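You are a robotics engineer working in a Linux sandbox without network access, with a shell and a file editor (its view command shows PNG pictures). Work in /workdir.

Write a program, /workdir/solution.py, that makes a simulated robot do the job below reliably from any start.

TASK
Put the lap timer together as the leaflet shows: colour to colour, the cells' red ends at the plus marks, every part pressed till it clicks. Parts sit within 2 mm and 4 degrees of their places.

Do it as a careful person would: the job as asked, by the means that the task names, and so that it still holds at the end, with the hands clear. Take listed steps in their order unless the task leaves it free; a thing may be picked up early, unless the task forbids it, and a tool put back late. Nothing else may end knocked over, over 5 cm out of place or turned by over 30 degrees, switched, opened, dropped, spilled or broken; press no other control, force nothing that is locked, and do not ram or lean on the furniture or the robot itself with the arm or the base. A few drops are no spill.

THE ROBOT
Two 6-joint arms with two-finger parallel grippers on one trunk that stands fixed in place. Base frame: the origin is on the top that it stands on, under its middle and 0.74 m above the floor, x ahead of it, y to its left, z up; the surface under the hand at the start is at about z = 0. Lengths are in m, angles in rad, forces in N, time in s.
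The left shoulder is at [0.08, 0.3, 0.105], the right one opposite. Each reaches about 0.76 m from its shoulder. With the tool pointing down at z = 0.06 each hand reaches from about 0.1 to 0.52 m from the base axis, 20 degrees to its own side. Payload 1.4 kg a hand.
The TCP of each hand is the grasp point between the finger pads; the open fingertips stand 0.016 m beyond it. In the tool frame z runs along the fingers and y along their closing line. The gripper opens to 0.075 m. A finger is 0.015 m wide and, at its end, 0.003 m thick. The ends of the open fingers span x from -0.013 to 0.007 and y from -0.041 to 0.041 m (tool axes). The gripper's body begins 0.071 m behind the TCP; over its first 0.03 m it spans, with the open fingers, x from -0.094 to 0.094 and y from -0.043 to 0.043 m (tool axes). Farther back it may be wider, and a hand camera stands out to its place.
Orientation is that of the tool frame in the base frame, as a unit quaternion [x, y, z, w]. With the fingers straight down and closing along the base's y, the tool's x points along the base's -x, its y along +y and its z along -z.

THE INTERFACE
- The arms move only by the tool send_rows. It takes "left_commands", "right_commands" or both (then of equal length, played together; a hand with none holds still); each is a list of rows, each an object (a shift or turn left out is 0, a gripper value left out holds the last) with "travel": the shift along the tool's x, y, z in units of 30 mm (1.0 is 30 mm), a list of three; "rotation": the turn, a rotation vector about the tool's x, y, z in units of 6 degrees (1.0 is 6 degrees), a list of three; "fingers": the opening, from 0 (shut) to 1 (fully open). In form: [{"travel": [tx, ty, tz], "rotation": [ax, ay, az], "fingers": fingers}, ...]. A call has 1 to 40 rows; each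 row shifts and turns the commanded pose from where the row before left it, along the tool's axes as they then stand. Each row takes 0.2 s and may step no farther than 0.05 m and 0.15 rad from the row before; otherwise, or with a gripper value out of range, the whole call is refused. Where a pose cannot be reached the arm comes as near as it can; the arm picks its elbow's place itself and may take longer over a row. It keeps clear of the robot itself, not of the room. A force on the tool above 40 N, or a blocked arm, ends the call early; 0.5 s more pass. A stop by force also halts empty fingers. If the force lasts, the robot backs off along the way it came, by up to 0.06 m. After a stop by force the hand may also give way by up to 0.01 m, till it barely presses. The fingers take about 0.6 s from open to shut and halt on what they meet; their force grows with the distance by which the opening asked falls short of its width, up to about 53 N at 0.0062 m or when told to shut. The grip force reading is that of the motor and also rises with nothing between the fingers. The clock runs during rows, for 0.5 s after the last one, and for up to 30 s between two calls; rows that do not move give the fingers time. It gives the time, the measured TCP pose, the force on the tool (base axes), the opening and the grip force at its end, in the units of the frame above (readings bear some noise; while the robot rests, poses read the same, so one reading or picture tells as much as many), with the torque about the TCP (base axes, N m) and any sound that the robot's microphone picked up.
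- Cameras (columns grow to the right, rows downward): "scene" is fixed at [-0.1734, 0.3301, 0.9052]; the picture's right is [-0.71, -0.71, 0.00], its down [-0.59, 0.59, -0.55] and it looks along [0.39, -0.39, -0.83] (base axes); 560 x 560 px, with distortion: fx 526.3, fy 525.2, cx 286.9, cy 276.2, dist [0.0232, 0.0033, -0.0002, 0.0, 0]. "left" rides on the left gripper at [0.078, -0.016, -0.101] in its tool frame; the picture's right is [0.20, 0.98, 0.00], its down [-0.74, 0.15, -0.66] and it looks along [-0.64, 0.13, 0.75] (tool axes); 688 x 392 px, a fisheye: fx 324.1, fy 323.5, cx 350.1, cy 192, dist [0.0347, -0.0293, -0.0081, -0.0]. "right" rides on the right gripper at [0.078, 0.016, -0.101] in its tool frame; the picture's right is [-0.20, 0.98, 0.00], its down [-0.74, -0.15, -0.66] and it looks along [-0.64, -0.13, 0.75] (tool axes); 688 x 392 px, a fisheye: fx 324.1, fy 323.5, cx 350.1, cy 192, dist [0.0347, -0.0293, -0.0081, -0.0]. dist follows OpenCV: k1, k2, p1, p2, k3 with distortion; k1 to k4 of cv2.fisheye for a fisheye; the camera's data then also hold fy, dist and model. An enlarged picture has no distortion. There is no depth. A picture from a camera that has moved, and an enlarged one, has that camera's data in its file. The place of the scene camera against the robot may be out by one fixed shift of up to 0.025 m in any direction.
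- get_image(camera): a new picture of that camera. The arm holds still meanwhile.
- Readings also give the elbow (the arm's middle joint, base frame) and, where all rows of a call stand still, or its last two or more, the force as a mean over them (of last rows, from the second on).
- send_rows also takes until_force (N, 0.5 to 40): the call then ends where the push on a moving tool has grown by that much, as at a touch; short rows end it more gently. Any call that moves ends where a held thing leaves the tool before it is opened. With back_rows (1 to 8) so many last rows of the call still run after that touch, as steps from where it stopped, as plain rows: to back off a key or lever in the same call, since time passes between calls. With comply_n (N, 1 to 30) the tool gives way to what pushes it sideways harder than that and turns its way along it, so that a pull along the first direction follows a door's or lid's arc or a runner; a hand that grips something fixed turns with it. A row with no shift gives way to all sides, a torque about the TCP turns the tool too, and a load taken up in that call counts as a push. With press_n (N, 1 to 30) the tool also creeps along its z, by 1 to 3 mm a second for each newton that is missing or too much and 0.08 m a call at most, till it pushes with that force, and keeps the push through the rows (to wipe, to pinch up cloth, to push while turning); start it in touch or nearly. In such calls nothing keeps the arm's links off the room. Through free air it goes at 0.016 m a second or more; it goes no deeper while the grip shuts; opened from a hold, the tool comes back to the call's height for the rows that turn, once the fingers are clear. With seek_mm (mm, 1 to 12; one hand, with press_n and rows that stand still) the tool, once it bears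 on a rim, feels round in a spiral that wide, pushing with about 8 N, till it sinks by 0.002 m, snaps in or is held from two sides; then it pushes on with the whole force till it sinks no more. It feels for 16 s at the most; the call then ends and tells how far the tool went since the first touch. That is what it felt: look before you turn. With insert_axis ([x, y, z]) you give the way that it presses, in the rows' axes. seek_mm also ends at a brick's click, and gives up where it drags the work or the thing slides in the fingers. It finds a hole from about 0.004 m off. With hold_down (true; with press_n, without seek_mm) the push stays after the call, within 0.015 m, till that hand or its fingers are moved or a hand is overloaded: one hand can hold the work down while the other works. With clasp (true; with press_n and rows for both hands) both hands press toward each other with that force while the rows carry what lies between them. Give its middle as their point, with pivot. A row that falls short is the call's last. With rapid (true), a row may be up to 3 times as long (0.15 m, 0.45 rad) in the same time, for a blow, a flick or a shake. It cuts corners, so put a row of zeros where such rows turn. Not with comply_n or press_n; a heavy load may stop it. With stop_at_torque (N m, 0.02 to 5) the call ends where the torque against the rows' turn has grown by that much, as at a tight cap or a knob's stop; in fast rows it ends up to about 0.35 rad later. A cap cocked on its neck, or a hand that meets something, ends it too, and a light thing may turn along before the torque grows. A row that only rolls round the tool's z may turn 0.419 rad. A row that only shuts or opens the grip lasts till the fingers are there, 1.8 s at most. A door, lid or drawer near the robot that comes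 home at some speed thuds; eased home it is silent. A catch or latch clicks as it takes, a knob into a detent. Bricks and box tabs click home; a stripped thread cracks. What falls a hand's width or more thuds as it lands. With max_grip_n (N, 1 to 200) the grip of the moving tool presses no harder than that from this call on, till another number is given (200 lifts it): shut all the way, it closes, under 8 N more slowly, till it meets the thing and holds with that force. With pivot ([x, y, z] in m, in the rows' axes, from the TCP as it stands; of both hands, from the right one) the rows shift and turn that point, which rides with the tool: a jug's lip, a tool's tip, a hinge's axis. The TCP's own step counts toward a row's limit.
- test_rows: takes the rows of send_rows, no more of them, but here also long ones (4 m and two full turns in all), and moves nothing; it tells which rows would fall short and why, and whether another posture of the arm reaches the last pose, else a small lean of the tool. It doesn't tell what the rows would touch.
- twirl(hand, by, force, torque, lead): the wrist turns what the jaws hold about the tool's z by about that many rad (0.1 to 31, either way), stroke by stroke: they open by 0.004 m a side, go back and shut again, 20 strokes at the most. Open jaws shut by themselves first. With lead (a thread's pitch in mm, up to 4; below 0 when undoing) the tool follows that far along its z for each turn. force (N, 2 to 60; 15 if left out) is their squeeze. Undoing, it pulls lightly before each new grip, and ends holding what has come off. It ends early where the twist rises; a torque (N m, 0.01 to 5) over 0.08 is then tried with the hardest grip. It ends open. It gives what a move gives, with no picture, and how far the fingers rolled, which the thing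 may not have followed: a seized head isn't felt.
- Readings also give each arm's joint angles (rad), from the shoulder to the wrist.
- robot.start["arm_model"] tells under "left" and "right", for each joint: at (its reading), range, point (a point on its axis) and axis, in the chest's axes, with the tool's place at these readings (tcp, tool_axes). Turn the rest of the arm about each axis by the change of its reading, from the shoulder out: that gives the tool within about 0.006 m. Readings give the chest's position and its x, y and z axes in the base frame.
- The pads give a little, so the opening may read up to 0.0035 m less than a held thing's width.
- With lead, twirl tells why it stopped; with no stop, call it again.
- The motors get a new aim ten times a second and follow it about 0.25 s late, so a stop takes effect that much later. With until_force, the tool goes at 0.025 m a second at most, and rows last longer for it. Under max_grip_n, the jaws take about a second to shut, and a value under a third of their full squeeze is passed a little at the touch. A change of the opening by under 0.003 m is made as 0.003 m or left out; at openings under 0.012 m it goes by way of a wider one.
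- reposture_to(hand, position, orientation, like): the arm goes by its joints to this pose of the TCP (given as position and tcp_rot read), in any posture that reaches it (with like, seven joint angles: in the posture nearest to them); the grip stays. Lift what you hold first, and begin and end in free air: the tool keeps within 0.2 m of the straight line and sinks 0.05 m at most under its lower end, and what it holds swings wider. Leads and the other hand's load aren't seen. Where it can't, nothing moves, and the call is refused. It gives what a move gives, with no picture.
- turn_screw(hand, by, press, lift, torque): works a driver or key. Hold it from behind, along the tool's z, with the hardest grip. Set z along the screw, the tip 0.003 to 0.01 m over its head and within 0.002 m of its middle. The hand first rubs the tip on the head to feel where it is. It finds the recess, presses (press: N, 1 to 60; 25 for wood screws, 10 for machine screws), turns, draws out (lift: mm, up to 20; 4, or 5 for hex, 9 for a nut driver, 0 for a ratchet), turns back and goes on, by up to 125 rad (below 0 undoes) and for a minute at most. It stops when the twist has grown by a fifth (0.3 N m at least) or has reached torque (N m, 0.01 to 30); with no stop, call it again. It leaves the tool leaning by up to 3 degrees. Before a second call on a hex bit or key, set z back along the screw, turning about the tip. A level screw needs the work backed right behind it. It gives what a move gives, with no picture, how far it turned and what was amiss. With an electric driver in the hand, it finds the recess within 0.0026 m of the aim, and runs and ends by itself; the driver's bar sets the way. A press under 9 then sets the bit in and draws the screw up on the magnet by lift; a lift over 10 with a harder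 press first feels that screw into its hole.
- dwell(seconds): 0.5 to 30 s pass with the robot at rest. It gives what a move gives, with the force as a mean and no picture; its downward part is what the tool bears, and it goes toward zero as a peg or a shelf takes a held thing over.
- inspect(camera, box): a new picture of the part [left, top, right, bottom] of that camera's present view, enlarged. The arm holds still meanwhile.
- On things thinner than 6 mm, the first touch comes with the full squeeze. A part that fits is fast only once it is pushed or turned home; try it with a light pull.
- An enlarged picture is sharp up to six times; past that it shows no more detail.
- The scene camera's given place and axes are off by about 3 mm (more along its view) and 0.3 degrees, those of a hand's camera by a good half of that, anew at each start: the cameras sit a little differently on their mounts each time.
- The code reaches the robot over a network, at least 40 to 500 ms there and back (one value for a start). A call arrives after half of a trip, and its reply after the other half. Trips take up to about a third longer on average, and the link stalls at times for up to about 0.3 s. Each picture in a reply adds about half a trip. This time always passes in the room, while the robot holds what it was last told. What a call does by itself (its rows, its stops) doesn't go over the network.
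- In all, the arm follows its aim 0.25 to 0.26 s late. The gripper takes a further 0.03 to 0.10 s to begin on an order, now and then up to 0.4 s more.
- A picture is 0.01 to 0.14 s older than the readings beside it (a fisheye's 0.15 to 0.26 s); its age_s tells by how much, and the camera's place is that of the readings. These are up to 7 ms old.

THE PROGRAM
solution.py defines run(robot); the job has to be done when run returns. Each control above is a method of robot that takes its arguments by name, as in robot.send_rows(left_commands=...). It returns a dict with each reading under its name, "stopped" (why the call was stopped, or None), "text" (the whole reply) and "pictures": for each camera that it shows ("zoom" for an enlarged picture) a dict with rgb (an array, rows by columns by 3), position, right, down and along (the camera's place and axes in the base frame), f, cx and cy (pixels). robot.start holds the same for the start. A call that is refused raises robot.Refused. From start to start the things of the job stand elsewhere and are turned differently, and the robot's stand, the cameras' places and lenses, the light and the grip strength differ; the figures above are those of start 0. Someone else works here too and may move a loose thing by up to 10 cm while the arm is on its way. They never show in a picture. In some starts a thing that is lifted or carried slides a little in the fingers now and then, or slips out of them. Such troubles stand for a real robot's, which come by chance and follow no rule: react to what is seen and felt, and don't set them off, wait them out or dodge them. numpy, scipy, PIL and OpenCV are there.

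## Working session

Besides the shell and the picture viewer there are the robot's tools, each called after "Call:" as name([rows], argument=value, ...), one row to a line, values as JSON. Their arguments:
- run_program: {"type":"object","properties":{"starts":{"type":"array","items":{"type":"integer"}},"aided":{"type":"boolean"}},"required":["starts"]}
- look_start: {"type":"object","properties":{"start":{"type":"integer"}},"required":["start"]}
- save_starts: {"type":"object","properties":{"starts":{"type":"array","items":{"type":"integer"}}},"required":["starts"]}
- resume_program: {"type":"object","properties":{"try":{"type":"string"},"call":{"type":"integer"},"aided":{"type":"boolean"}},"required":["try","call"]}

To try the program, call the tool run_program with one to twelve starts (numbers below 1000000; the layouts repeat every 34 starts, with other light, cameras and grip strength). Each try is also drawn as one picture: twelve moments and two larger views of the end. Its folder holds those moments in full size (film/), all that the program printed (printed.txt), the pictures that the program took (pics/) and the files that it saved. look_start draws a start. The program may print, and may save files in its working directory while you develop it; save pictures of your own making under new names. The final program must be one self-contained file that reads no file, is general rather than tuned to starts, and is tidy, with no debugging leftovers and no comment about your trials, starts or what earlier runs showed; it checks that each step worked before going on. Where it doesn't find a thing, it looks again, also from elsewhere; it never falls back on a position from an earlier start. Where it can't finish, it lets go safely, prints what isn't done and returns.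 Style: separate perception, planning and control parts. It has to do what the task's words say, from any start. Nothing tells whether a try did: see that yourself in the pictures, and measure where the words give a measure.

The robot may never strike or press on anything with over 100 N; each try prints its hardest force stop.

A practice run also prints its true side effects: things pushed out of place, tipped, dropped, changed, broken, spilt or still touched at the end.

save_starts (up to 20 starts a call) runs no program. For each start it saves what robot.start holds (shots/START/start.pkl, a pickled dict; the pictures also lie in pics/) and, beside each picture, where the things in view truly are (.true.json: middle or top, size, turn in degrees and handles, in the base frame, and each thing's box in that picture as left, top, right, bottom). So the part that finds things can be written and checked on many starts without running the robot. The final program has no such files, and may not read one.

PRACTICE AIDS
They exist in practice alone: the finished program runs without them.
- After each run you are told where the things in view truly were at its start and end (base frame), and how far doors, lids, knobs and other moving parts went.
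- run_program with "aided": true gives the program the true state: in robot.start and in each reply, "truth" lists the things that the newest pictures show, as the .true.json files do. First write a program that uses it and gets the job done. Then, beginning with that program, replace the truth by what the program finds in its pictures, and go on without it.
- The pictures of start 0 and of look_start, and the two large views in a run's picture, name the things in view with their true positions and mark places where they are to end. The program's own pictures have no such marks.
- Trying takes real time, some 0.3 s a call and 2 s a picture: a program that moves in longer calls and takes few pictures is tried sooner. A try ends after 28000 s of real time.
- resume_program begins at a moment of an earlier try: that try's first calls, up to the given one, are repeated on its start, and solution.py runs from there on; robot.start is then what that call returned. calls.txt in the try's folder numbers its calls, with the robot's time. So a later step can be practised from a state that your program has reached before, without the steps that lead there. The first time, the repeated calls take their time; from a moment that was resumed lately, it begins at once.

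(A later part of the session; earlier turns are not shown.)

Call:
run_program(starts=[7,1,9,11])

```text
start 7: the program ran to its end; ended at 316 s after 118 calls; force stops 1, the hardest at 40 N; side effects: timer rx red is still touched; picture: runs/016_start7/film.png
truly, at the start (base frame, m): red receiver middle [0.489, 0.487, 0.011], turned -89.0 degrees; yellow receiver middle [0.317, 0.345, 0.011], turned -140.0 degrees; green receiver middle [0.406, 0.182, 0.011], turned -44.0 degrees; blue receiver middle [0.406, 0.242, 0.011], turned 136.0 degrees; purple cell middle [0.29, -0.077, 0.009], turned 125.0 degrees; purple cell middle [0.147, -0.018, 0.013], turned -118.0 degrees; processor module middle [0.199, -0.182, 0.014], turned -76.0 degrees; grey timer lid middle [0.443, -0.242, 0.024], turned -16.0 degrees; red stub aerial middle [0.48, 0.15, 0.008], turned 56.0 degrees; yellow stub aerial middle [0.466, 0.398, 0.008], turned 111.0 degrees; green stub aerial middle [0.423, 0.127, 0.008], turned -15.0 degrees; blue stub aerial middle [0.315, 0.279, 0.008], turned -53.0 degrees; orange menu knob middle [0.236, -0.301, 0.008], turned -40.0 degrees; peg block middle [0.38, 0.385, 0.011], turned -90.0 degrees; timer base middle [0.3, 0.13, 0.016], turned -90.0 degrees; leaflet middle [0.609, 0.147, 0.133], turned -90.0 degrees
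truly, at the end (base frame, m): red receiver middle [0.332, 0.205, 0.038], turned -88.0 degrees; yellow receiver middle [0.317, 0.345, 0.011], turned -140.0 degrees; green receiver middle [0.406, 0.182, 0.011], turned -44.0 degrees; blue receiver middle [0.406, 0.242, 0.011], turned 136.0 degrees; purple cell middle [0.29, -0.077, 0.009], turned 125.0 degrees; purple cell middle [0.147, -0.018, 0.013], turned -118.0 degrees; processor module middle [0.199, -0.182, 0.014], turned -76.0 degrees; grey timer lid middle [0.443, -0.242, 0.024], turned -16.0 degrees; red stub aerial middle [0.48, 0.15, 0.008], turned 56.0 degrees; yellow stub aerial middle [0.466, 0.398, 0.008], turned 111.0 degrees; green stub aerial middle [0.423, 0.127, 0.008], turned -15.0 degrees; blue stub aerial middle [0.315, 0.279, 0.008], turned -53.0 degrees; orange menu knob middle [0.236, -0.301, 0.008], turned -40.0 degrees; timer base middle [0.3, 0.134, 0.016], turned -89.0 degrees; peg block middle [0.38, 0.385, 0.011], turned -90.0 degrees; leaflet middle [0.609, 0.147, 0.133], turned -90.0 degrees
RESULT ['red receiver', 'yellow receiver', 'green receiver', 'blue receiver', 'cell', 'cell', 'processor', 'lid', 'red aerial', 'yellow aerial', 'green aerial', 'blue aerial', 'knob'] troubles 3 cpu 89

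start 1: the program ran to its end; ended at 298 s after 115 calls; force stops 0; side effects: timer rx red is still touched; picture: runs/016_start1/film.png
truly, at the start (base frame, m): red receiver middle [0.431, 0.301, 0.011], turned -2.0 degrees; yellow receiver middle [0.139, 0.11, 0.011], turned -30.0 degrees; green receiver middle [0.424, 0.411, 0.011], turned -63.0 degrees; blue receiver middle [0.374, 0.328, 0.011], turned 152.0 degrees; purple cell middle [0.022, -0.135, 0.009], turned -74.0 degrees; purple cell middle [0.254, -0.213, 0.009], turned -110.0 degrees; processor module middle [0.157, -0.241, 0.014], turned -2.0 degrees; grey timer lid middle [0.422, -0.24, 0.024], turned 147.0 degrees; red stub aerial middle [0.279, 0.398, 0.008], turned 120.0 degrees; yellow stub aerial middle [0.264, 0.278, 0.008], turned -174.0 degrees; green stub aerial middle [0.326, 0.277, 0.02], turned -88.0 degrees; blue stub aerial middle [0.428, 0.236, 0.008], turned 91.0 degrees; orange menu knob middle [0.26, -0.353, 0.008], turned -137.0 degrees; peg block middle [0.33, 0.335, 0.011], turned -90.0 degrees; leaflet middle [0.559, 0.12, 0.133], turned -90.0 degrees; timer base middle [0.25, 0.08, 0.016], turned -90.0 degrees
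truly, at the end (base frame, m): red receiver middle [0.432, 0.301, 0.059], turned -115.0 degrees; yellow receiver middle [0.139, 0.11, 0.011], turned -30.0 degrees; green receiver middle [0.424, 0.411, 0.011], turned -63.0 degrees; blue receiver middle [0.374, 0.328, 0.011], turned 152.0 degrees; purple cell middle [0.022, -0.135, 0.009], turned -74.0 degrees; purple cell middle [0.254, -0.213, 0.009], turned -110.0 degrees; processor module middle [0.157, -0.241, 0.014], turned -2.0 degrees; grey timer lid middle [0.422, -0.24, 0.024], turned 147.0 degrees; red stub aerial middle [0.279, 0.398, 0.008], turned 120.0 degrees; yellow stub aerial middle [0.264, 0.278, 0.008], turned -174.0 degrees; green stub aerial middle [0.326, 0.277, 0.02], turned -88.0 degrees; blue stub aerial middle [0.428, 0.236, 0.008], turned 91.0 degrees; orange menu knob middle [0.26, -0.353, 0.008], turned -137.0 degrees; peg block middle [0.33, 0.335, 0.011], turned -90.0 degrees; leaflet middle [0.559, 0.12, 0.133], turned -90.0 degrees; timer base middle [0.25, 0.08, 0.016], turned -90.0 degrees
RESULT ['red receiver', 'yellow receiver', 'green receiver', 'blue receiver', 'cell', 'cell', 'processor', 'lid', 'red aerial', 'yellow aerial', 'green aerial', 'blue aerial', 'knob'] troubles 3 cpu 98

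start 9: the program ran to its end; ended at 468 s after 185 calls; force stops 0; side effects: timer rx red is still touched; timer pegs is still touched; picture: runs/016_start9/film.png
truly, at the start (base frame, m): red receiver middle [0.428, 0.011, 0.011], turned -83.0 degrees; yellow receiver middle [0.209, 0.431, 0.011], turned 2.0 degrees; green receiver middle [0.302, 0.355, 0.011], turned -138.0 degrees; blue receiver middle [0.272, 0.231, 0.011], turned -121.0 degrees; purple cell middle [0.17, -0.218, 0.009], turned -17.0 degrees; purple cell middle [0.166, -0.053, 0.013], turned -79.0 degrees; processor module middle [0.252, -0.277, 0.014], turned 142.0 degrees; grey timer lid middle [0.403, -0.225, 0.024], turned -90.0 degrees; red stub aerial middle [0.292, 0.426, 0.008], turned -162.0 degrees; yellow stub aerial middle [0.327, 0.436, 0.008], turned -162.0 degrees; green stub aerial middle [0.157, 0.088, 0.008], turned -95.0 degrees; blue stub aerial middle [0.368, 0.492, 0.008], turned -69.0 degrees; orange menu knob middle [0.436, -0.395, 0.008], turned 155.0 degrees; peg block middle [0.38, 0.285, 0.011], turned -90.0 degrees; leaflet middle [0.601, 0.099, 0.133], turned -95.0 degrees; timer base middle [0.3, 0.03, 0.016], turned -90.0 degrees
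truly, at the end (base frame, m): red receiver middle [0.34, 0.1, 0.055], turned 1.0 degrees; yellow receiver middle [0.209, 0.431, 0.011], turned 2.0 degrees; green receiver middle [0.302, 0.355, 0.011], turned -138.0 degrees; blue receiver middle [0.272, 0.231, 0.011], turned -121.0 degrees; purple cell middle [0.17, -0.218, 0.009], turned -17.0 degrees; purple cell middle [0.166, -0.053, 0.013], turned -79.0 degrees; processor module middle [0.252, -0.277, 0.014], turned 142.0 degrees; grey timer lid middle [0.403, -0.225, 0.024], turned -90.0 degrees; red stub aerial middle [0.292, 0.426, 0.008], turned -162.0 degrees; yellow stub aerial middle [0.327, 0.436, 0.008], turned -162.0 degrees; green stub aerial middle [0.157, 0.088, 0.008], turned -95.0 degrees; blue stub aerial middle [0.368, 0.492, 0.008], turned -69.0 degrees; orange menu knob middle [0.436, -0.395, 0.008], turned 155.0 degrees; timer base middle [0.3, 0.03, 0.016], turned -90.0 degrees; peg block middle [0.379, 0.285, 0.011], turned -90.0 degrees; leaflet middle [0.601, 0.099, 0.133], turned -95.0 degrees
RESULT ['red receiver', 'yellow receiver', 'green receiver', 'blue receiver', 'cell', 'cell', 'processor', 'lid', 'red aerial', 'yellow aerial', 'green aerial', 'blue aerial', 'knob'] troubles 3 cpu 124

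start 11: the program ran to its end; ended at 1109 s after 490 calls; force stops 0; side effects: none; picture: runs/016_start11/film.png
truly, at the start (base frame, m): red receiver middle [0.405, -0.014, 0.011], turned -88.0 degrees; yellow receiver middle [0.09, -0.084, 0.011], turned 80.0 degrees; green receiver middle [0.393, 0.205, 0.011], turned -89.0 degrees; blue receiver middle [0.193, 0.039, 0.011], turned 77.0 degrees; purple cell middle [-0.035, -0.289, 0.009], turned 113.0 degrees; processor module middle [0.116, -0.168, 0.014], turned -45.0 degrees; grey timer lid middle [0.415, -0.441, 0.024], turned -50.0 degrees; red stub aerial middle [0.346, -0.139, 0.008], turned -12.0 degrees; yellow stub aerial middle [0.161, 0.148, 0.008], turned -144.0 degrees; green stub aerial middle [0.406, 0.1, 0.008], turned 116.0 degrees; blue stub aerial middle [0.397, -0.11, 0.008], turned -179.0 degrees; orange menu knob middle [0.195, -0.542, 0.008], turned -44.0 degrees; peg block middle [0.33, 0.135, 0.011], turned -90.0 degrees; cell rest middle [0.207, -0.31, 0.004], turned -90.0 degrees; timer base middle [0.25, -0.12, 0.016], turned -90.0 degrees; leaflet middle [0.564, -0.081, 0.133], turned -92.0 degrees
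truly, at the end (base frame, m): red receiver middle [0.088, -0.706, 0.011], turned -155.0 degrees; yellow receiver middle [0.09, -0.084, 0.011], turned 80.0 degrees; green receiver middle [0.393, 0.205, 0.011], turned -89.0 degrees; blue receiver middle [0.193, 0.039, 0.011], turned 77.0 degrees; purple cell middle [-0.035, -0.289, 0.009], turned 113.0 degrees; purple cell middle [0.171, -0.444, 0.009], turned -103.0 degrees; processor module middle [0.116, -0.168, 0.014], turned -45.0 degrees; grey timer lid middle [0.415, -0.441, 0.024], turned -50.0 degrees; red stub aerial middle [0.346, -0.139, 0.008], turned -12.0 degrees; yellow stub aerial middle [0.161, 0.148, 0.008], turned -144.0 degrees; green stub aerial middle [0.406, 0.1, 0.008], turned 116.0 degrees; blue stub aerial middle [0.397, -0.11, 0.008], turned -179.0 degrees; orange menu knob middle [0.195, -0.542, 0.008], turned -44.0 degrees; cell rest middle [0.207, -0.31, 0.004], turned -90.0 degrees; peg block middle [0.33, 0.135, 0.011], turned -90.0 degrees
RESULT ['red receiver', 'yellow receiver', 'green receiver', 'blue receiver', 'cell', 'cell', 'processor', 'lid', 'red aerial', 'yellow aerial', 'green aerial', 'blue aerial', 'knob'] troubles 3 cpu 388
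```

```bash
cd /workdir && wc -l src/*.py dev/*.py && cat src/a_geometry.py src/b_things.py
```

```text
   303 src/a_geometry.py
   177 src/b_things.py
   111 src/c_arms.py
   277 src/d_vision.py
   193 src/e_finding.py
    55 src/f_calibration.py
    64 src/g_bench.py
   185 src/h_space.py
   156 src/i_routes.py
   137 src/k_control.py
   135 src/m_worker.py
   129 src/n_survey.py
   210 src/p_handling.py
    51 src/z_job.py
    19 dev/bshapes.py
    13 dev/c1.py
    50 dev/eng.py
    11 dev/f1.py
    17 dev/f2.py
    11 dev/f3.py
    42 dev/f4.py
    22 dev/f5.py
    25 dev/f6.py
    35 dev/f7.py
     9 dev/f8.py
    19 dev/g1.py
    30 dev/geo.py
    30 dev/lay.py
    83 dev/lib0.py
     1 dev/opts.py
    42 dev/p1.py
    26 dev/p2.py
    22 dev/pshapes.py
    13 dev/r1.py
    49 dev/rec.py
    15 dev/sh.py
    10 dev/t1.py
    12 dev/t2.py
    12 dev/t3.py
    11 dev/t4.py
    17 dev/t5.py
     5 dev/t6.py
    11 dev/t7.py
    14 dev/t8.py
    22 dev/t_self.py
    32 dev/t_self2.py
    26 dev/util.py
     9 dev/v8.py
    23 dev/w1.py
     9 dev/w2.py
    23 dev/x12.py
    10 dev/x13.py
     5 dev/x_common.py
    26 dev/xj.py
  3044 total
import functools
import itertools

import cv2
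import numpy as np
from scipy.optimize import least_squares
from scipy.spatial import ConvexHull
from scipy.spatial.transform import Rotation

cv2.setNumThreads(1)

MM = 1e-3
DEG = np.pi / 180
X, Y, Z = np.eye(3)


# ======================================================================================
# Geometry: poses are 4 x 4 matrices, lengths are in m unless a name or note says mm
# ======================================================================================

def turn(vector):
    return cv2.Rodrigues(np.asarray(vector, float))[0]


def turn_vector(rotation):
    return Rotation.from_matrix(rotation[:3, :3]).as_rotvec()


def pose_of(rotation=np.eye(3), position=(0, 0, 0)):
    pose = np.eye(4)
    pose[:3, :3], pose[:3, 3] = rotation, position
    return pose


def shift(vector):
    return pose_of(position=vector)


def spin(vector):
    return pose_of(turn(vector))


def spin_about(point, vector):
    return shift(point) @ spin(vector) @ shift(-point)


def flat_pose(x, y, angle):
    return pose_of(turn(angle * Z), (x, y, 0))


def inverse(poses):
    result = np.zeros(np.shape(poses))
    result[..., :3, :3] = np.swapaxes(poses[..., :3, :3], -1, -2)
    result[..., :3, 3:] = -result[..., :3, :3] @ poses[..., :3, 3:]
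    result[..., 3, 3] = 1
    return result


def carry(poses, points):
    """Points (one, or an array of them) as placed by a pose or by each of many poses."""
    points = np.asarray(points, float)
    origin = poses[..., :3, 3] if points.ndim == 1 else poses[..., None, :3, 3]
    return points @ np.swapaxes(poses[..., :3, :3], -1, -2) + origin


def spins(axis, angles):
    """Poses that turn by each of these angles about the x (0), y (1) or z (2) axis."""
    poses = np.zeros(np.shape(angles) + (4, 4)) + np.eye(4)
    i, j = (axis + 1) % 3, (axis + 2) % 3
    poses[..., i, i] = poses[..., j, j] = np.cos(angles)
    poses[..., j, i] = np.sin(angles)
    poses[..., i, j] = -poses[..., j, i]
    return poses


def raised(poses, height):
    return shift(height * Z) @ poses


def evenly(count):
    return np.arange(count) * 2 * np.pi / count


def unit(vectors):
    vectors = np.asarray(vectors, float)
    return vectors / np.maximum(np.linalg.norm(vectors, axis=-1, keepdims=True), 1e-12)


def length(vector):
    return float(np.linalg.norm(vector))


def nudged(pose, twist):
    """The pose shifted by twist[:3] and turned about its own origin by twist[3:] (outer axes)."""
    return pose_of(turn(twist[3:]) @ pose[:3, :3], pose[:3, 3] + twist[:3])


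def difference(pose, reference):
    """The twist that takes the reference to the pose."""
    return np.r_[pose[:3, 3] - reference[:3, 3], turn_vector(pose[:3, :3] @ reference[:3, :3].T)]


def turn_between(a, b):
    """The least turn, as a vector, that takes direction a to direction b."""
    axis = np.cross(a, b)
    return unit(axis) * np.arctan2(length(axis), np.dot(a, b))


def angle_between(a, b):
    return length(turn_between(a, b))


def frame_from(z_axis, x_hint):
    z_axis = unit(z_axis)
    y_axis = unit(np.cross(z_axis, x_hint))
    return np.stack([np.cross(y_axis, z_axis), y_axis, z_axis], -1)


def between(start, end, share):
    return nudged(start, share * difference(end, start))


def gaps_to_segment(points, start, end):
    """Distances from points to a segment; all three may be arrays of matching shape."""
    span, offset = end - start, points - start
    along = np.clip(np.sum(offset * span, -1) / np.maximum(np.sum(span * span, -1), 1e-12), 0, 1)
    return np.linalg.norm(offset - along[..., None] * span, axis=-1)


def heading(vector):
    return float(np.arctan2(vector[1], vector[0]))


def wrapped(angle):
    return (angle + np.pi) % (2 * np.pi) - np.pi


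# name: hue and half its spread (degrees), least and most saturation, least and most brightness
COLOURS = {
    "red": (0, 13, 0.45, 2.0, 0.12, 2.0),
    "orange": (22, 9, 0.66, 2.0, 0.15, 2.0),
    "yellow": (51, 14, 0.56, 2.0, 0.12, 2.0),
    "green": (130, 28, 0.35, 2.0, 0.08, 2.0),
    "blue": (214, 18, 0.45, 2.0, 0.10, 2.0),
    "purple": (268, 22, 0.30, 2.0, 0.12, 2.0),
    "navy": (218, 25, 0.25, 2.0, 0.04, 2.0),
    "brass": (42, 14, 0.53, 2.0, 0.08, 2.0),
    "board": (135, 55, -1.0, 2.0, 0.06, 2.0),
    "black": (0, 999, -1.0, 2.0, -1.0, 0.36),
    "white": (0, 999, -1.0, 0.25, 0.25, 2.0),
    "grey": (0, 999, -1.0, 0.26, 0.12, 2.0),
    "wood": (33, 10, 0.26, 0.60, 0.15, 2.0),
    "steel": (0, 999, -1.0, 2.0, -1.0, 2.0),
    "any": (0, 999, -1.0, 2.0, -1.0, 2.0),
    "shaded red": (3, 15, 0.45, 2.0, 0.10, 2.0),
    "shaded yellow": (45, 18, 0.62, 2.0, 0.12, 2.0),
    "shaded green": (118, 42, 0.30, 2.0, 0.06, 2.0),
    "shaded blue": (214, 24, -1.0, 2.0, 0.08, 2.0),
    "shaded purple": (272, 28, -1.0, 2.0, 0.10, 2.0),
    "shaded navy": (0, 999, -1.0, 0.40, -1.0, 0.52),
}
GLARING = {  # as above, for a face that mirrors a lamp
    "red": (2, 14, 0.2, 2.0, 0.7, 2.0),
    "yellow": (56, 9, 0.16, 2.0, 0.75, 2.0),
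    "green": (125, 40, 0.16, 2.0, 0.6, 2.0),
    "blue": (208, 26, 0.2, 2.0, 0.6, 2.0),
    "purple": (275, 32, 0.16, 2.0, 0.65, 2.0),
}
COLOUR_INDEX = {name: i for i, name in enumerate(COLOURS)}
COLOUR_TABLE = np.array(list(COLOURS.values()), np.float32)
GLARE_TABLE = np.array([GLARING.get(name.split()[-1], limits) for name, limits in COLOURS.items()], np.float32)
GREY, STEEL, ANY = (COLOUR_INDEX[name] for name in ("grey", "steel", "any"))
SHADED = np.array([COLOUR_INDEX.get(f"shaded {name}", index) for name, index in COLOUR_INDEX.items()])


class Solid:
    """A convex piece of one colour. Its edges are sought in pictures only if it is `traced`."""

    def __init__(self, colour, points, traced=True, bevel=0.0, creases=False):
        self.colour, self.traced, self.bevel, self.creases = colour, traced, bevel * MM, creases
        self.points = np.asarray(points, float) * MM
        self.profile = None
        hull = ConvexHull(self.points)
        self.planes = hull.equations[np.unique(hull.equations.round(6), axis=0, return_index=True)[1]]
        self.edges = []
        for face, neighbours in enumerate(hull.neighbors):
            for corner, other in enumerate(neighbours):
                normals = hull.equations[[face, other], :3]
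                if face < other and normals[0] @ normals[1] < 0.999:
                    self.edges.append([*self.points[np.delete(hull.simplices[face], corner)], *normals])


def block(colour, xs, ys, zs, **options):
    """A box between these bounds (mm)."""
    return Solid(colour, list(itertools.product(xs, ys, zs)), **options)


def rod(colour, radii, zs, at=(0, 0), **options):
    """A cylinder or cone along z (mm)."""
    radii = np.broadcast_to(radii, 2)
    solid = Solid(colour, [(at[0] + 1.01 * r * np.cos(a), at[1] + 1.01 * r * np.sin(a), z)
                           for r, z in zip(radii, zs) for a in evenly(16)], **options)
    solid.profile, solid.edges = np.r_[at, radii, zs] * MM, []
    return solid


class Shape:
    """A rigid thing made of solids."""

    def __init__(self, solids):
        self.solids = solids
        self.points = np.vstack([s.points for s in solids])
        self.middle = (self.points.min(0) + self.points.max(0)) / 2
        self.radius = float(np.linalg.norm(self.points - self.middle, axis=1).max())
        self.planes = np.vstack([s.planes for s in solids])
        self.starts = np.cumsum([0] + [len(s.planes) for s in solids[:-1]])
        self.plane_owner = np.repeat(np.arange(len(solids)), [len(s.planes) for s in solids])
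        self.colours = np.array([COLOUR_INDEX[s.colour] for s in solids])
        owned = [(i, e) for i, s in enumerate(solids) if s.traced for e in s.edges]
        self.edge_owner = np.array([i for i, _ in owned], int)
        self.edges = np.array([e for _, e in owned]).reshape(-1, 4, 3)

    def cast(self, eye, rays):
        """Distance to the first solid along each ray from the eye, and which solid that is."""
        depth, which = np.full(len(rays), np.inf), np.full(len(rays), -1)
        offset = self.middle - eye
        near = np.linalg.norm(np.cross(unit(rays), offset), axis=1) < self.radius
        if near.any():
            slope = (self.planes[:, :3] @ rays[near].T).astype(np.float32)
            slope[slope == 0] = 1e-9
            t = -(self.planes[:, :3] @ eye + self.planes[:, 3]).astype(np.float32)[:, None] / slope
            enter = np.maximum.reduceat(np.where(slope < 0, t, -np.inf), self.starts)
            leave = np.minimum.reduceat(np.where(slope > 0, t, np.inf), self.starts)
            enter[(enter >= leave) | (enter <= 0)] = np.inf
            depth[near], which[near] = enter.min(0), enter.argmin(0)
        return depth, np.where(np.isfinite(depth), which, -1)

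    def tints(self, pose, eye, rays, depth, which):
        """The colours that rays meet. Faces that don't look up take their light from the table;
        steel is grey where it mirrors the room above, else of any colour."""
        spots = carry(inverse(pose), eye + rays * depth[:, None])
        heights = np.where(self.plane_owner == which[:, None], spots @ self.planes[:, :3].T + self.planes[:, 3], -1)
        normals = self.planes[heights.argmax(1), :3] @ pose[:3, :3].T
        rising = rays[:, 2] - 2 * np.sum(rays * normals, 1) * normals[:, 2]
        colours = self.colours[which]
        return np.where(colours == STEEL, np.where(rising > 0.15, GREY, ANY),
                        np.where(normals[:, 2] < 0.3, SHADED[colours], colours))

    def contour(self, eye, spacing):
        """Points on the edges that may show from the eye, their directions, owners and crease flags."""
        found = []
        if len(self.edges):
            a, b, n1, n2 = self.edges.transpose(1, 0, 2)
            facing = (np.sum(n1 * (eye - a), 1) > 0).astype(int) + (np.sum(n2 * (eye - a), 1) > 0)
            wanted = np.array([s.creases for s in self.solids])[self.edge_owner]
            keep = (facing == 1) | ((facing == 2) & wanted)
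            seen = np.linalg.norm(np.cross(b - a, unit(a - eye)), axis=1)
            counts = np.where(keep, np.round(seen / spacing), 0).astype(int)
            e = np.repeat(np.arange(len(a)), counts)
            along = (np.arange(len(e)) - (np.cumsum(counts) - counts)[e] + 1) / (counts[e] + 1)
            points, tangents = a[e] + along[:, None] * (b - a)[e], unit(b - a)[e]
            outward = (n1 + n2)[e]
            graze = unit(np.cross(tangents, points - eye))
            graze *= np.sign(np.sum(graze * outward, 1))[:, None]
            graze = np.where((facing[e] == 1)[:, None], graze, unit(outward))
            bevel = np.array([s.bevel for s in self.solids])[self.edge_owner[e], None]
            found.append((points + bevel * (graze - outward), tangents, self.edge_owner[e], facing[e] == 2))
        for index, solid in enumerate(self.solids):
            if solid.traced and solid.profile is not None:
                points, tangents = rod_contour(solid, eye, spacing)
                found.append((points, tangents, np.full(len(points), index), np.zeros(len(points), bool)))
        return [np.concatenate(column) for column in zip(*found)]


def rod_contour(solid, eye, spacing):
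    """The two flanks of a rod and the parts of its rims that border its outline."""
    x, y, r0, r1, z0, z1 = solid.profile
    local = eye - (x, y, 0)
    taper = (r1 - r0) / (z1 - z0)
    reach = r0 + taper * (local[2] - z0)
    points, tangents = [np.zeros((0, 3))], [np.zeros((0, 3))]
    if abs(reach) < length(local[:2]):
        for side in (-1, 1):
            a = heading(local) + side * np.arccos(reach / length(local[:2]))
            radial = np.array([np.cos(a), np.sin(a), 0])
            ends = np.array([r0 * radial + z0 * Z, r1 * radial + z1 * Z])
            count = int(round(length(np.cross(ends[1] - ends[0], unit(local))) / spacing))
            points.append(ends[0] + np.outer(np.arange(1, count + 1) / (count + 1), ends[1] - ends[0]))
            tangents.append(np.tile(unit(ends[1] - ends[0]), (count, 1)))
    for r, z, cap in ((r0, z0, -Z), (r1, z1, Z)):
        a = evenly(max(8, int(2 * np.pi * r / spacing)))
        radial = np.column_stack([np.cos(a), np.sin(a), 0 * a])
        rim, tangent = r * radial + z * Z, np.cross(Z, radial)
        graze = unit(np.cross(tangent, rim - local))
        graze *= np.sign(np.sum(graze * (radial + cap), 1))[:, None]
        keep = (radial @ local > reach) != ((local[2] - z) * cap[2] > 0)
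        if solid.creases:
            keep |= radial @ local > reach
        points.append((rim + solid.bevel * (graze - radial - cap))[keep])
        tangents.append(tangent[keep])
    return np.vstack(points) + (x, y, 0), np.vstack(tangents)


# ======================================================================================
# The things of the job (mm). The timer's axes: x along it from red to blue, y from the
# cells toward the receivers, z up. A part's own axes are the timer's when it is seated.
# ======================================================================================

SOCKET_X = {"red": -72, "yellow": -24, "green": 24, "blue": 72}
HOLDER_X = (-62, 62)
PLATE, FLOOR, RIM, LID_HEIGHT = 13.0, 16.0, 22.3, 30.0
FAR_ROW, NEAR_ROW, PIN_ROW, SHAFT_ROW = 34, -34, 42, -28


def timer_base():
    def mark(colour, x, half_x, half_y):
        return block(colour, (x - half_x, x + half_x), (-54.2 - half_y, -54.2 + half_y), (FLOOR, FLOOR + 0.1))

    solids = [block("black", (-105, 105), (-66, 66), (3, PLATE), bevel=2),
              block("board", (-101.4, 101.4), (-62.4, 62.4), (PLATE, FLOOR)),
              block("white", (-17.4, 17.4), (NEAR_ROW - 21.4, NEAR_ROW + 21.4), (FLOOR, RIM))]
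    for colour, x in SOCKET_X.items():
        solids.append(block(colour, (x - 14.4, x + 14.4), (FAR_ROW - 20.4, FAR_ROW + 20.4), (FLOOR, RIM)))
    for x in HOLDER_X:
        solids += [mark("red", x + 26, 5.2, 1.3), mark("red", x + 26, 1.3, 5.2), mark("white", x - 26, 5.2, 1.3),
                   block("black", (x - 36, x + 36), (NEAR_ROW - 9.6, NEAR_ROW + 9.6), (FLOOR, FLOOR + 1))]
        for end in (-1, 1):
            solids.append(block("black", (x + 33 * end, x + 36 * end), (NEAR_ROW - 12.2, NEAR_ROW + 12.2),
                                (FLOOR, 30.8)))
            solids += [block("black", (x + 22 * end, x + 33 * end), (NEAR_ROW + 9.6 * k, NEAR_ROW + 12.2 * k),
                             (FLOOR, 26.9)) for k in (-1, 1)]
    return Shape(solids)


def leaflet_stand():
    def sheet(colour, half_width, low, high, front, back, **options):
        up, behind = np.array([0, 0.5, 0.866]), np.array([0, 0.866, -0.5])
        return Solid(colour, [(x, -96.5, 2) + s * up + t * behind for x in (-half_width, half_width)
                              for s in (low, high) for t in (front, back)], **options)

    return Shape([sheet("white", 210, 0, 304, 0, 3), sheet("any", 204, 6, 298, -0.1, 0, traced=False),
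                  block("grey", (-210, 210), (-94, 96.5), (0, 2), traced=False)])


BASE, LEAFLET = timer_base(), leaflet_stand()
PEG_BLOCK = Shape([block("wood", (-105, 105), (-20, 20), (0, 8), creases=True),
                   *(rod("wood", 3, (8, 22), (x, 0)) for x in SOCKET_X.values())])
CELL_REST = Shape([block("wood", (-40, 40), (-46, 46), (0, 4), creases=True),
                   *(rod("wood", 3, (4, 8), spot) for spot in itertools.product((-28, 28), (-37, -15, 15, 37)))])

PINCH = np.array([2, 0, 10]) * MM  # the point of the tool that is brought to a part's grip point
FINGERTIP = np.array([2, 0, 16.3]) * MM


class Grip:
    """The tool's pose in a part's axes, the width that it spans, and whether it may seat the part."""

    def __init__(self, pose, width, seats):
        self.pose, self.width, self.seats = pose, width, seats


def grips(closing, point, width, leans, seats=False, top=Z):
    """Grips across one axis; they come from the part's top, leaning about that axis by these degrees."""
    found = []
    for lean, flip in itertools.product(leans, (1, -1)):
        along = turn(lean * DEG * closing) @ -top
        rotation = frame_from(along, np.cross(flip * closing, along))
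        found.append(Grip(pose_of(rotation, np.array(point) * MM - rotation @ PINCH), width * MM, seats))
    return found


class Kind:
    """A sort of part: its shape, tell-tale colours, ways to lie (its upward axis) and grips.

    It may be set down in the first `placings` ways, and let go up to `topple` degrees short of them.
    `entry` is how far above its seat it first meets the timer, `button` where it is pressed from above (mm)."""

    def __init__(self, name, solids, keys, ups, grips, entry, button, placings=1, topple=0, round=False):
        self.name, self.shape, self.keys, self.grips = name, Shape(solids), keys, grips
        self.entry, self.placings, self.topple, self.round = entry * MM, placings, topple, round
        self.button = np.array(button) * MM
        self.rests = [self.lying(unit(up)) for up in ups]

    def twins(self):
        """The turns that leave its first solid, its body, looking the same."""
        body = self.shape.solids[0].points
        middle = (body.min(0) + body.max(0)) / 2
        turns = [np.pi * X] if self.round else Rotation.create_group("O").as_rotvec()[1:]
        poses = [spin_about(middle, vector) for vector in turns]
        return [pose for pose in poses if np.allclose(np.ptp(carry(pose, body), axis=0), np.ptp(body, axis=0))]

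    def lying(self, up):
        """The pose in which it rests on the table with this axis upward and its middle over the origin."""
        rotation = turn(turn_between(up, Z) if up[2] > -0.999 else np.pi * X)
        middle = rotation @ self.shape.middle
        return pose_of(rotation, (-middle[0], -middle[1], -(self.shape.points @ rotation[2]).min()))


ALL_ROUND, FROM_ABOVE, FROM_THE_SIDES = range(-170, 181, 10), range(-20, 21, 10), (-110, -90, -70, 70, 90, 110)


def receiver(colour):
    solids = [block(colour, (-11, 11), (-17, 17), (0, 22), bevel=1, creases=True),
              rod("brass", 3, (22, 42), (0, 8), bevel=2), rod("brass", 4, (22, 24), (0, 8), traced=False),
              block("any", (-7, 7), (-14, -1), (22, 22.1), traced=False)]
    return Kind(f"{colour} receiver", solids, [colour], [Z, X, -X, Y, -Y],
                grips(X, (0, 0, 15), 22, FROM_ABOVE, True) + grips(Y, (0, 0, 15), 34, FROM_ABOVE, True)
                + grips(Y, (0, 0, 11), 34, ALL_ROUND) + grips(X, (0, 0, 11), 22, ALL_ROUND)
                + grips(Z, (0, -9, 11), 22, FROM_THE_SIDES, top=Y),
                entry=RIM - FLOOR, button=(0, -5, 22), placings=3, topple=20)


def aerial(colour):
    solids = [rod("black", 6.9, (0, 16), bevel=0.3), rod(colour, 6.9, (16, 22)), rod("black", (6.9, 4.8), (22, 29)),
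              rod("black", 4.8, (29, 48)), rod(colour, (5.5, 9), (48, 51)), rod(colour, 9, (51, 66), bevel=2.5)]
    return Kind(f"{colour} aerial", solids, [colour], [X + 0.04 * Z, Z, -Z],
                grips(Y, (0, 0, 57), 18, range(0, 71, 5), True) + grips(Y, (0, 0, 57), 18, range(80, 181, 10))
                + grips(Y, (0, 0, 14), 14, range(70, 131, 10)) + grips(Y, (0, 0, 38), 9.6, range(70, 111, 20)),
                entry=14, button=(0, 0, 66), round=True)


def lid():
    top = LID_HEIGHT
    solids = [block("grey", (-105, 105), (-66, 66), (0, top), bevel=1, creases=True),
              block("black", (-31.6, 31.6), (-6.6, 6.6), (top, 47.8), bevel=2),
              rod("any", 4, (top, top + 0.15), (0, SHAFT_ROW))]
    for colour, x in SOCKET_X.items():
        solids += [rod(colour, 12.75, (top, top + 0.05), (x, PIN_ROW)), rod("grey", 8, (top, top + 0.1), (x, PIN_ROW)),
                   rod("any", 4, (top, top + 0.15), (x, PIN_ROW))]
    solids += [block("any", (x - 32, x + 32), (-58, -22), (top, top + 0.1), traced=False) for x in (-64, 64)]
    return Kind("lid", solids, [], [Z], grips(Y, (0, 0, 40), 13, range(-30, 31, 10), True), entry=20,
                button=(0, 0, 47.8))


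RECEIVERS = {colour: receiver(colour) for colour in SOCKET_X}
AERIALS = {colour: aerial(colour) for colour in SOCKET_X}
LID = lid()
CELL = Kind("cell", [rod("purple", 9.05, (-32.5, 21.2), bevel=0.8), rod("red", 9.05, (21.2, 32), bevel=0.8)],
            ["purple"], [X, Z, -Z],
            [grip for z in (0, -9, 9) for grip in grips(Y, (0, 0, z), 18, range(60, 121, 10), True)]
            + [grip for z in (-22, 22) for grip in grips(Y, (0, 0, z), 18, range(0, 181, 15))],
            entry=14, button=(-9, 0, 0), topple=20, round=True)
PROCESSOR = Kind("processor",
                 [block("steel", (-13.7, 13.7), (-17.7, 17.7), (2, 18.6), bevel=0.6, creases=True),
                  block("navy", (-14, 14), (-18, 18), (0, 2), bevel=0.2),
                  rod("steel", 3, (20.8, 40), (0, 6), traced=False), rod("black", 4.2, (18.6, 20.8), (0, 6))],
                 ["grey", "navy"], [Z, X, -X, Y, -Y],
                 grips(X, (0, 0, 14.5), 28, FROM_ABOVE, True) + grips(Y, (0, 0, 14.5), 36, FROM_ABOVE, True)
                 + grips(Y, (0, 0, 11), 36, ALL_ROUND) + grips(X, (0, 0, 11), 28, ALL_ROUND)
                 + grips(Z, (0, -11, 9.3), 18.6, FROM_THE_SIDES, top=Y),
                 entry=RIM - FLOOR, button=(0, -7, 18.6), placings=3, topple=20)
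KNOB = Kind("knob", [rod("orange", 11, (0, 15.8), bevel=1.2, creases=True),
                     rod("black", 3.4, (-0.1, 0), traced=False)],
            ["orange"], [Z, X, -Z], grips(Y, (0, 0, 10), 22, range(0, 31, 10), True)
            + grips(Y, (0, 0, 8), 22, range(40, 181, 10)),
            entry=12, button=(0, 0, 15.8), placings=2, topple=20, round=True)
SMALL_KINDS = [CELL, KNOB, *RECEIVERS.values(), *AERIALS.values(), PROCESSOR]


class Part:
    """One part of the timer: its seat in the timer's axes, and what is known of its whereabouts."""

    def __init__(self, kind, x, y, z, rotation=np.eye(3)):
        self.kind, self.seat = kind, pose_of(rotation, np.array([x, y, z]) * MM)
        self.pose = None
        self.state = "loose"  # then "held", "placed" (on its seat but not yet home) and "seated"


def leaflet_steps():
    """The leaflet's steps in their order; each is a list of parts."""
    deck = PLATE + LID_HEIGHT + 1
    return [[Part(RECEIVERS[colour], x, FAR_ROW, FLOOR) for colour, x in SOCKET_X.items()],
            [Part(CELL, x, NEAR_ROW, FLOOR + 10, turn(Y * np.pi / 2)) for x in HOLDER_X],
            [Part(PROCESSOR, 0, NEAR_ROW, FLOOR)],
            [Part(LID, 0, 0, PLATE)],
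            [Part(AERIALS[colour], x, PIN_ROW, deck) for colour, x in SOCKET_X.items()],
            [Part(KNOB, 0, SHAFT_ROW, deck)]]
```

```bash
cd /workdir && for s in 7 1 9; do echo "=== $s"; cat runs/016_start$s/log.txt | cut -c1-220 | head -70; done
```

```text
=== 7
[59]    found [('blue aerial', [312.0, 281.0, 8.0]), ('yellow receiver', [315.0, 349.0, 10.0])] lost []
[62]    found [('cell', [292.0, -78.0, 7.0]), ('knob', [237.0, -301.0, 8.0]), ('processor', [200.0, -183.0, 14.0]), ('lid', [444.0, -243.0, 22.0])] lost []
[67]    found [('red receiver', [490.0, 491.0, 10.0]), ('yellow aerial', [468.0, 401.0, 8.0])] lost []
[70]    found [('green receiver', [409.0, 181.0, 10.0]), ('green aerial', [425.0, 126.0, 7.0]), ('blue receiver', [408.0, 242.0, 9.0]), ('red aerial', [482.0, 148.0, 8.0])] lost []
[86]    found [('cell', [147.0, -19.0, 9.0])] lost []
[86]    slab 0.36 (array([0.38 , 0.388]), 90.0)
[86]    slab 0.46 (array([ 0.124, -0.006]), 62.0)
[86] == red receiver loose t 234 cpu 71
[89]    examine red receiver [1048, 1048, 1048, 615, 604, 602] q1.00 f0.98 [ 0.2 -2.  -0.6 -2.1  0.2 -0.5]
[89]    take red receiver left cost 4.7 tool [0.49  0.492 0.018] [ 0.479 -0.001 -0.878] w 0.034 0.048
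[94]    sank False [ 0.3 -0.3  2.2  0.3 -0.   0.2]
[95]    width 0.0332
[97]    in hand [979, 769, 983, 606, 579, 982, 494, 848, 466, 838] q0.95 f0.98 [ 1.6  0.4 -0.1  0.2  2.  -0.1]
[97] == red receiver held t 260 cpu 76
[99]    set down left cost 3.9 tool [ 0.208 -0.096  0.025] [-0.643  0.    -0.766] up [0. 0. 1.]
[100]    in hand [888, 876, 652, 593, 574, 897, 490, 843, 461, 834] q0.91 f0.96 [-0.4 -0.1  1.2  0.2 -1.6  0.2]
[101]    sank True 3.1588623122232864 [-0.4 -0.3 -0.3]
[103] == red receiver loose t 279 cpu 80
[106]    examine red receiver [757, 395, 412, 553, 535, 272] q0.94 f0.90 [-8.4  3.1  0.3 -0.1 -0.6 -1.2]
[106]    take red receiver left cost 0.1 tool [ 0.2   -0.098  0.025] [ 0.008  0.006 -1.   ] w 0.022 0.036
[111]    sank False [ 0.  -0.6  0.7  0.  -0.1 -0.1]
[112]    width 0.021
[114]    in hand [587, 465, 377, 567, 329, 588, 404, 477, 345, 362] q0.88 f0.87 [ 1.   1.1 -0.9  0.4  0.2  0.1]
[114] == red receiver held t 297 cpu 83
[116]    seat red receiver left cost 0.0 tool [0.338 0.201 0.04 ] [-0.002  0.005 -1.   ] w 0.022 0.036
[117]    in hand [478, 348, 428, 502, 265, 479, 373, 432, 379, 290] q0.73 f0.78 [  0.2  -1.4 -21.6 180.    0.3   1.2]
[117]    timer 0.76 462 [ 1.5  1.  -0.5  0.  -0.2  0. ] [0.22 0.07 0.45 0.26 0.37 0.11]
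[117]    off by [ -3.3  -2.   23.5 179.9  -0.1   2.1]
[118]    send_rows: stops so far: 1, the hardest at 40 N | stopped in row 40 (left hand): the force on the tool passed its limit at 40 N (the readings are from after the stop); the commanded pose is now the measured one
[118] Trouble: the left arm met something on its way down
[118] == red receiver held t 316 cpu 84
[118] Trouble: the hand can't be brought there
[118] == red receiver held t 316 cpu 86
[118] Trouble: the hand can't be brought there
[118] RESULT ['red receiver', 'yellow receiver', 'green receiver', 'blue receiver', 'cell', 'cell', 'processor', 'lid', 'red aerial', 'yellow aerial', 'green aerial', 'blue aerial', 'knob'] troubles 3 cpu 89
=== 1
[57]    found [('yellow aerial', [263.0, 281.0, 8.0]), ('red aerial', [277.0, 402.0, 9.0])] lost []
[63]    found [('cell', [21.0, -134.0, 9.0])] lost []
[68]    found [('processor', [157.0, -242.0, 15.0]), ('knob', [261.0, -354.0, 9.0]), ('cell', [254.0, -213.0, 10.0])] lost []
[73]    found [('lid', [425.0, -242.0, 23.0])] lost []
[78]    found [('green receiver', [425.0, 411.0, 9.0])] lost []
[86]    found [('blue aerial', [427.0, 237.0, 9.0])] lost []
[94]    found [('red receiver', [432.0, 303.0, 10.0]), ('green aerial', [325.0, 278.0, 11.0]), ('blue receiver', [374.0, 330.0, 11.0])] lost []
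[102]    found [('yellow receiver', [141.0, 111.0, 10.0])] lost []
[102]    slab 0.42 (array([0.33 , 0.336]), 90.0)
[102]    slab 0.46 (array([ 0.206, -0.108]), 88.0)
[102] == red receiver loose t 267 cpu 83
[107]    examine red receiver [1104, 1081, 363, 1078, 455, 655] q0.98 f0.96 [-3.  -4.   0.7  0.2 -1.1 -0.7]
[107]    take red receiver left cost 7.3 tool [0.421 0.307 0.021] [ 0.011  0.026 -1.   ] w 0.022 0.027
[112]    sank False [-0.6  0.8 -0.7 -0.1  0.1 -0.2]
[113]    width 0.0213
[115]    in hand [654, 657, 655, 650, 566, 664, 323, 692, 342, 648] q0.94 f0.95 [  1.   12.2 -10.7  90.2  -4.5   3.7]
[115] == red receiver held t 298 cpu 90
[115] Trouble: the hand can't be brought there
[115] == red receiver held t 298 cpu 93
[115] Trouble: the hand can't be brought there
[115] == red receiver held t 298 cpu 96
[115] Trouble: the hand can't be brought there
[115] RESULT ['red receiver', 'yellow receiver', 'green receiver', 'blue receiver', 'cell', 'cell', 'processor', 'lid', 'red aerial', 'yellow aerial', 'green aerial', 'blue aerial', 'knob'] troubles 3 cpu 98
=== 9
[59]    found [('cell', [174.0, -221.0, 8.0]), ('knob', [443.0, -404.0, 8.0])] lost []
[64]    found [('yellow receiver', [213.0, 437.0, 10.0]), ('green receiver', [306.0, 359.0, 10.0]), ('yellow aerial', [331.0, 441.0, 8.0]), ('blue receiver', [275.0, 233.0, 10.0]), ('red aerial', [296.0, 431.0, 8.0]), ('
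[67]    found [('green aerial', [159.0, 90.0, 7.0])] lost []
[70]    found [('cell', [167.0, -51.0, 9.0])] lost []
[73]    found [('lid', [404.0, -228.0, 24.0])] lost []
[81]    found [('red receiver', [430.0, 10.0, 9.0])] lost []
[128]    found [('processor', [251.0, -278.0, 13.0])] lost []
[128]    slab 0.53 (array([0.382, 0.286]), 90.0)
[128]    slab 0.5 (array([ 0.142, -0.056]), 100.0)
[128] == red receiver loose t 327 cpu 92
[133]    examine red receiver [1167, 1170, 933, 1167, 933, 955] q0.97 f0.97 [-2.4 -1.3  2.   0.3  0.8  0.9]
[133]    take red receiver left cost 6.7 tool [0.43  0.018 0.02 ] [-0.178  0.007 -0.984] w 0.034 0.048
[138]    sank False [-0.1  0.4 -0.6  0.   0.   0.2]
[139]    width 0.0329
[141]    in hand [967, 954, 967, 591, 914, 965, 612, 901, 608, 903] q0.85 f0.97 [ 0.5 -1.3 -1.4 -0.   2.1  0. ]
[141] == red receiver held t 360 cpu 98
[143]    set down left cost 6.6 tool [ 0.05 -0.12  0.02] [-0.174  0.    -0.985] up [1. 0. 0.]
[144]    in hand [979, 967, 923, 577, 903, 979, 614, 885, 600, 894] q0.85 f0.96 [-0.7  1.3 -0.1 -0.3 -0.1 -0.2]
[145]    sank True 1.0825478527363552 [-0.5  0.1  0.3]
[147] == red receiver loose t 378 cpu 102
[152]    examine red receiver [1014, 1014, 626, 627, 623, 1014] q0.96 f0.98 [-0.4  2.2 -0.6  0.9 -0.7 -0.2]
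[152]    take red receiver right cost 4.2 tool [ 0.043 -0.118  0.018] [ 0.51  -0.015 -0.86 ] w 0.034 0.048
[157]    sank False [ 0.8 -0.9  1.4 -0.1  0.3  0.1]
[158]    width 0.0331
[160]    in hand [954, 696, 927, 587, 583, 959, 459, 839, 499, 845] q0.93 f0.99 [ 1.1  0.3  0.2 -0.6  0.8 -0.4]
[160] == red receiver held t 408 cpu 108
[162]    set down right cost 3.9 tool [0.18  0.155 0.023] [-0.643  0.    -0.766] up [0. 0. 1.]
[163]    in hand [849, 666, 839, 537, 627, 850, 419, 802, 463, 807] q0.84 f0.96 [ 0.4 -0.2 -0.1 -0.1 -0.   0. ]
[164]    sank True 1.0816088846370597 [ 0.1 -0.2  0.4]
[166] == red receiver loose t 430 cpu 113
[171]    examine red receiver [754, 376, 346, 544, 255, 533] q0.94 f0.91 [ 1.1 -3.8 -2.5  0.1  0.8  0.7]
[171]    take red receiver left cost 0.0 tool [0.183 0.156 0.022] [ 0.014  0.001 -1.   ] w 0.022 0.036
[176]    sank False [ 0.4 -1.4  0.5  0.   0.2 -0.1]
[177]    width 0.0212
[179]    in hand [526, 288, 474, 528, 281, 533, 391, 465, 338, 329] q0.76 f0.87 [ 0.8 -0.7 -1.5  0.1 -0.4  1.4]
[179] == red receiver held t 451 cpu 117
[181]    seat red receiver left cost 0.0 tool [0.339 0.102 0.04 ] [ 0.007  0.004 -1.   ] w 0.022 0.036
[182]    in hand [551, 548, 548, 558, 292, 549, 410, 486, 421, 341] q0.76 f0.82 [   0.4   -0.2  -21.1 -179.5   -4.5   -1.2]
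[182]    timer 0.74 482 [ 0.2  0.9 -0.7 -0.1 -0.   0. ] [0.22 0.07 0.47 0.29 0.38 0.11]
[182]    off by [  0.6  -1.8  26.  179.4  -1.    0.7]
[184]    send_rows: left hand out of reach, approached as far as the arm can: row 3 (row 3: joint 4 at its end (1 is at the shoulder); short by 0.001 m and 0.087 rad)
[185]    in hand [657, 674, 618, 611, 646, 670, 611, 478, 570, 429] q0.92 f0.84 [-0.3  0.6 -0.  -0.1 -2.5  0. ]
[185]    timer 0.81 435 [-2.1  0.1  0.6  0.2 -0.4  0.6] [0.12 0.37 0.16 0.08 0.16 0.08]
[185]    off by [ 6.4 -2.4 20.4 89.4  3.9 -0.1]
[185] Trouble: the left arm does not follow
[185] == red receiver held t 467 cpu 120
[185] Trouble: the hand can't be brought there
[185] == red receiver held t 467 cpu 122
[185] Trouble: the hand can't be brought there
[185] RESULT ['red receiver', 'yellow receiver', 'green receiver', 'blue receiver', 'cell', 'cell', 'processor', 'lid', 'red aerial', 'yellow aerial', 'green aerial', 'blue aerial', 'knob'] troubles 3 cpu 124
```

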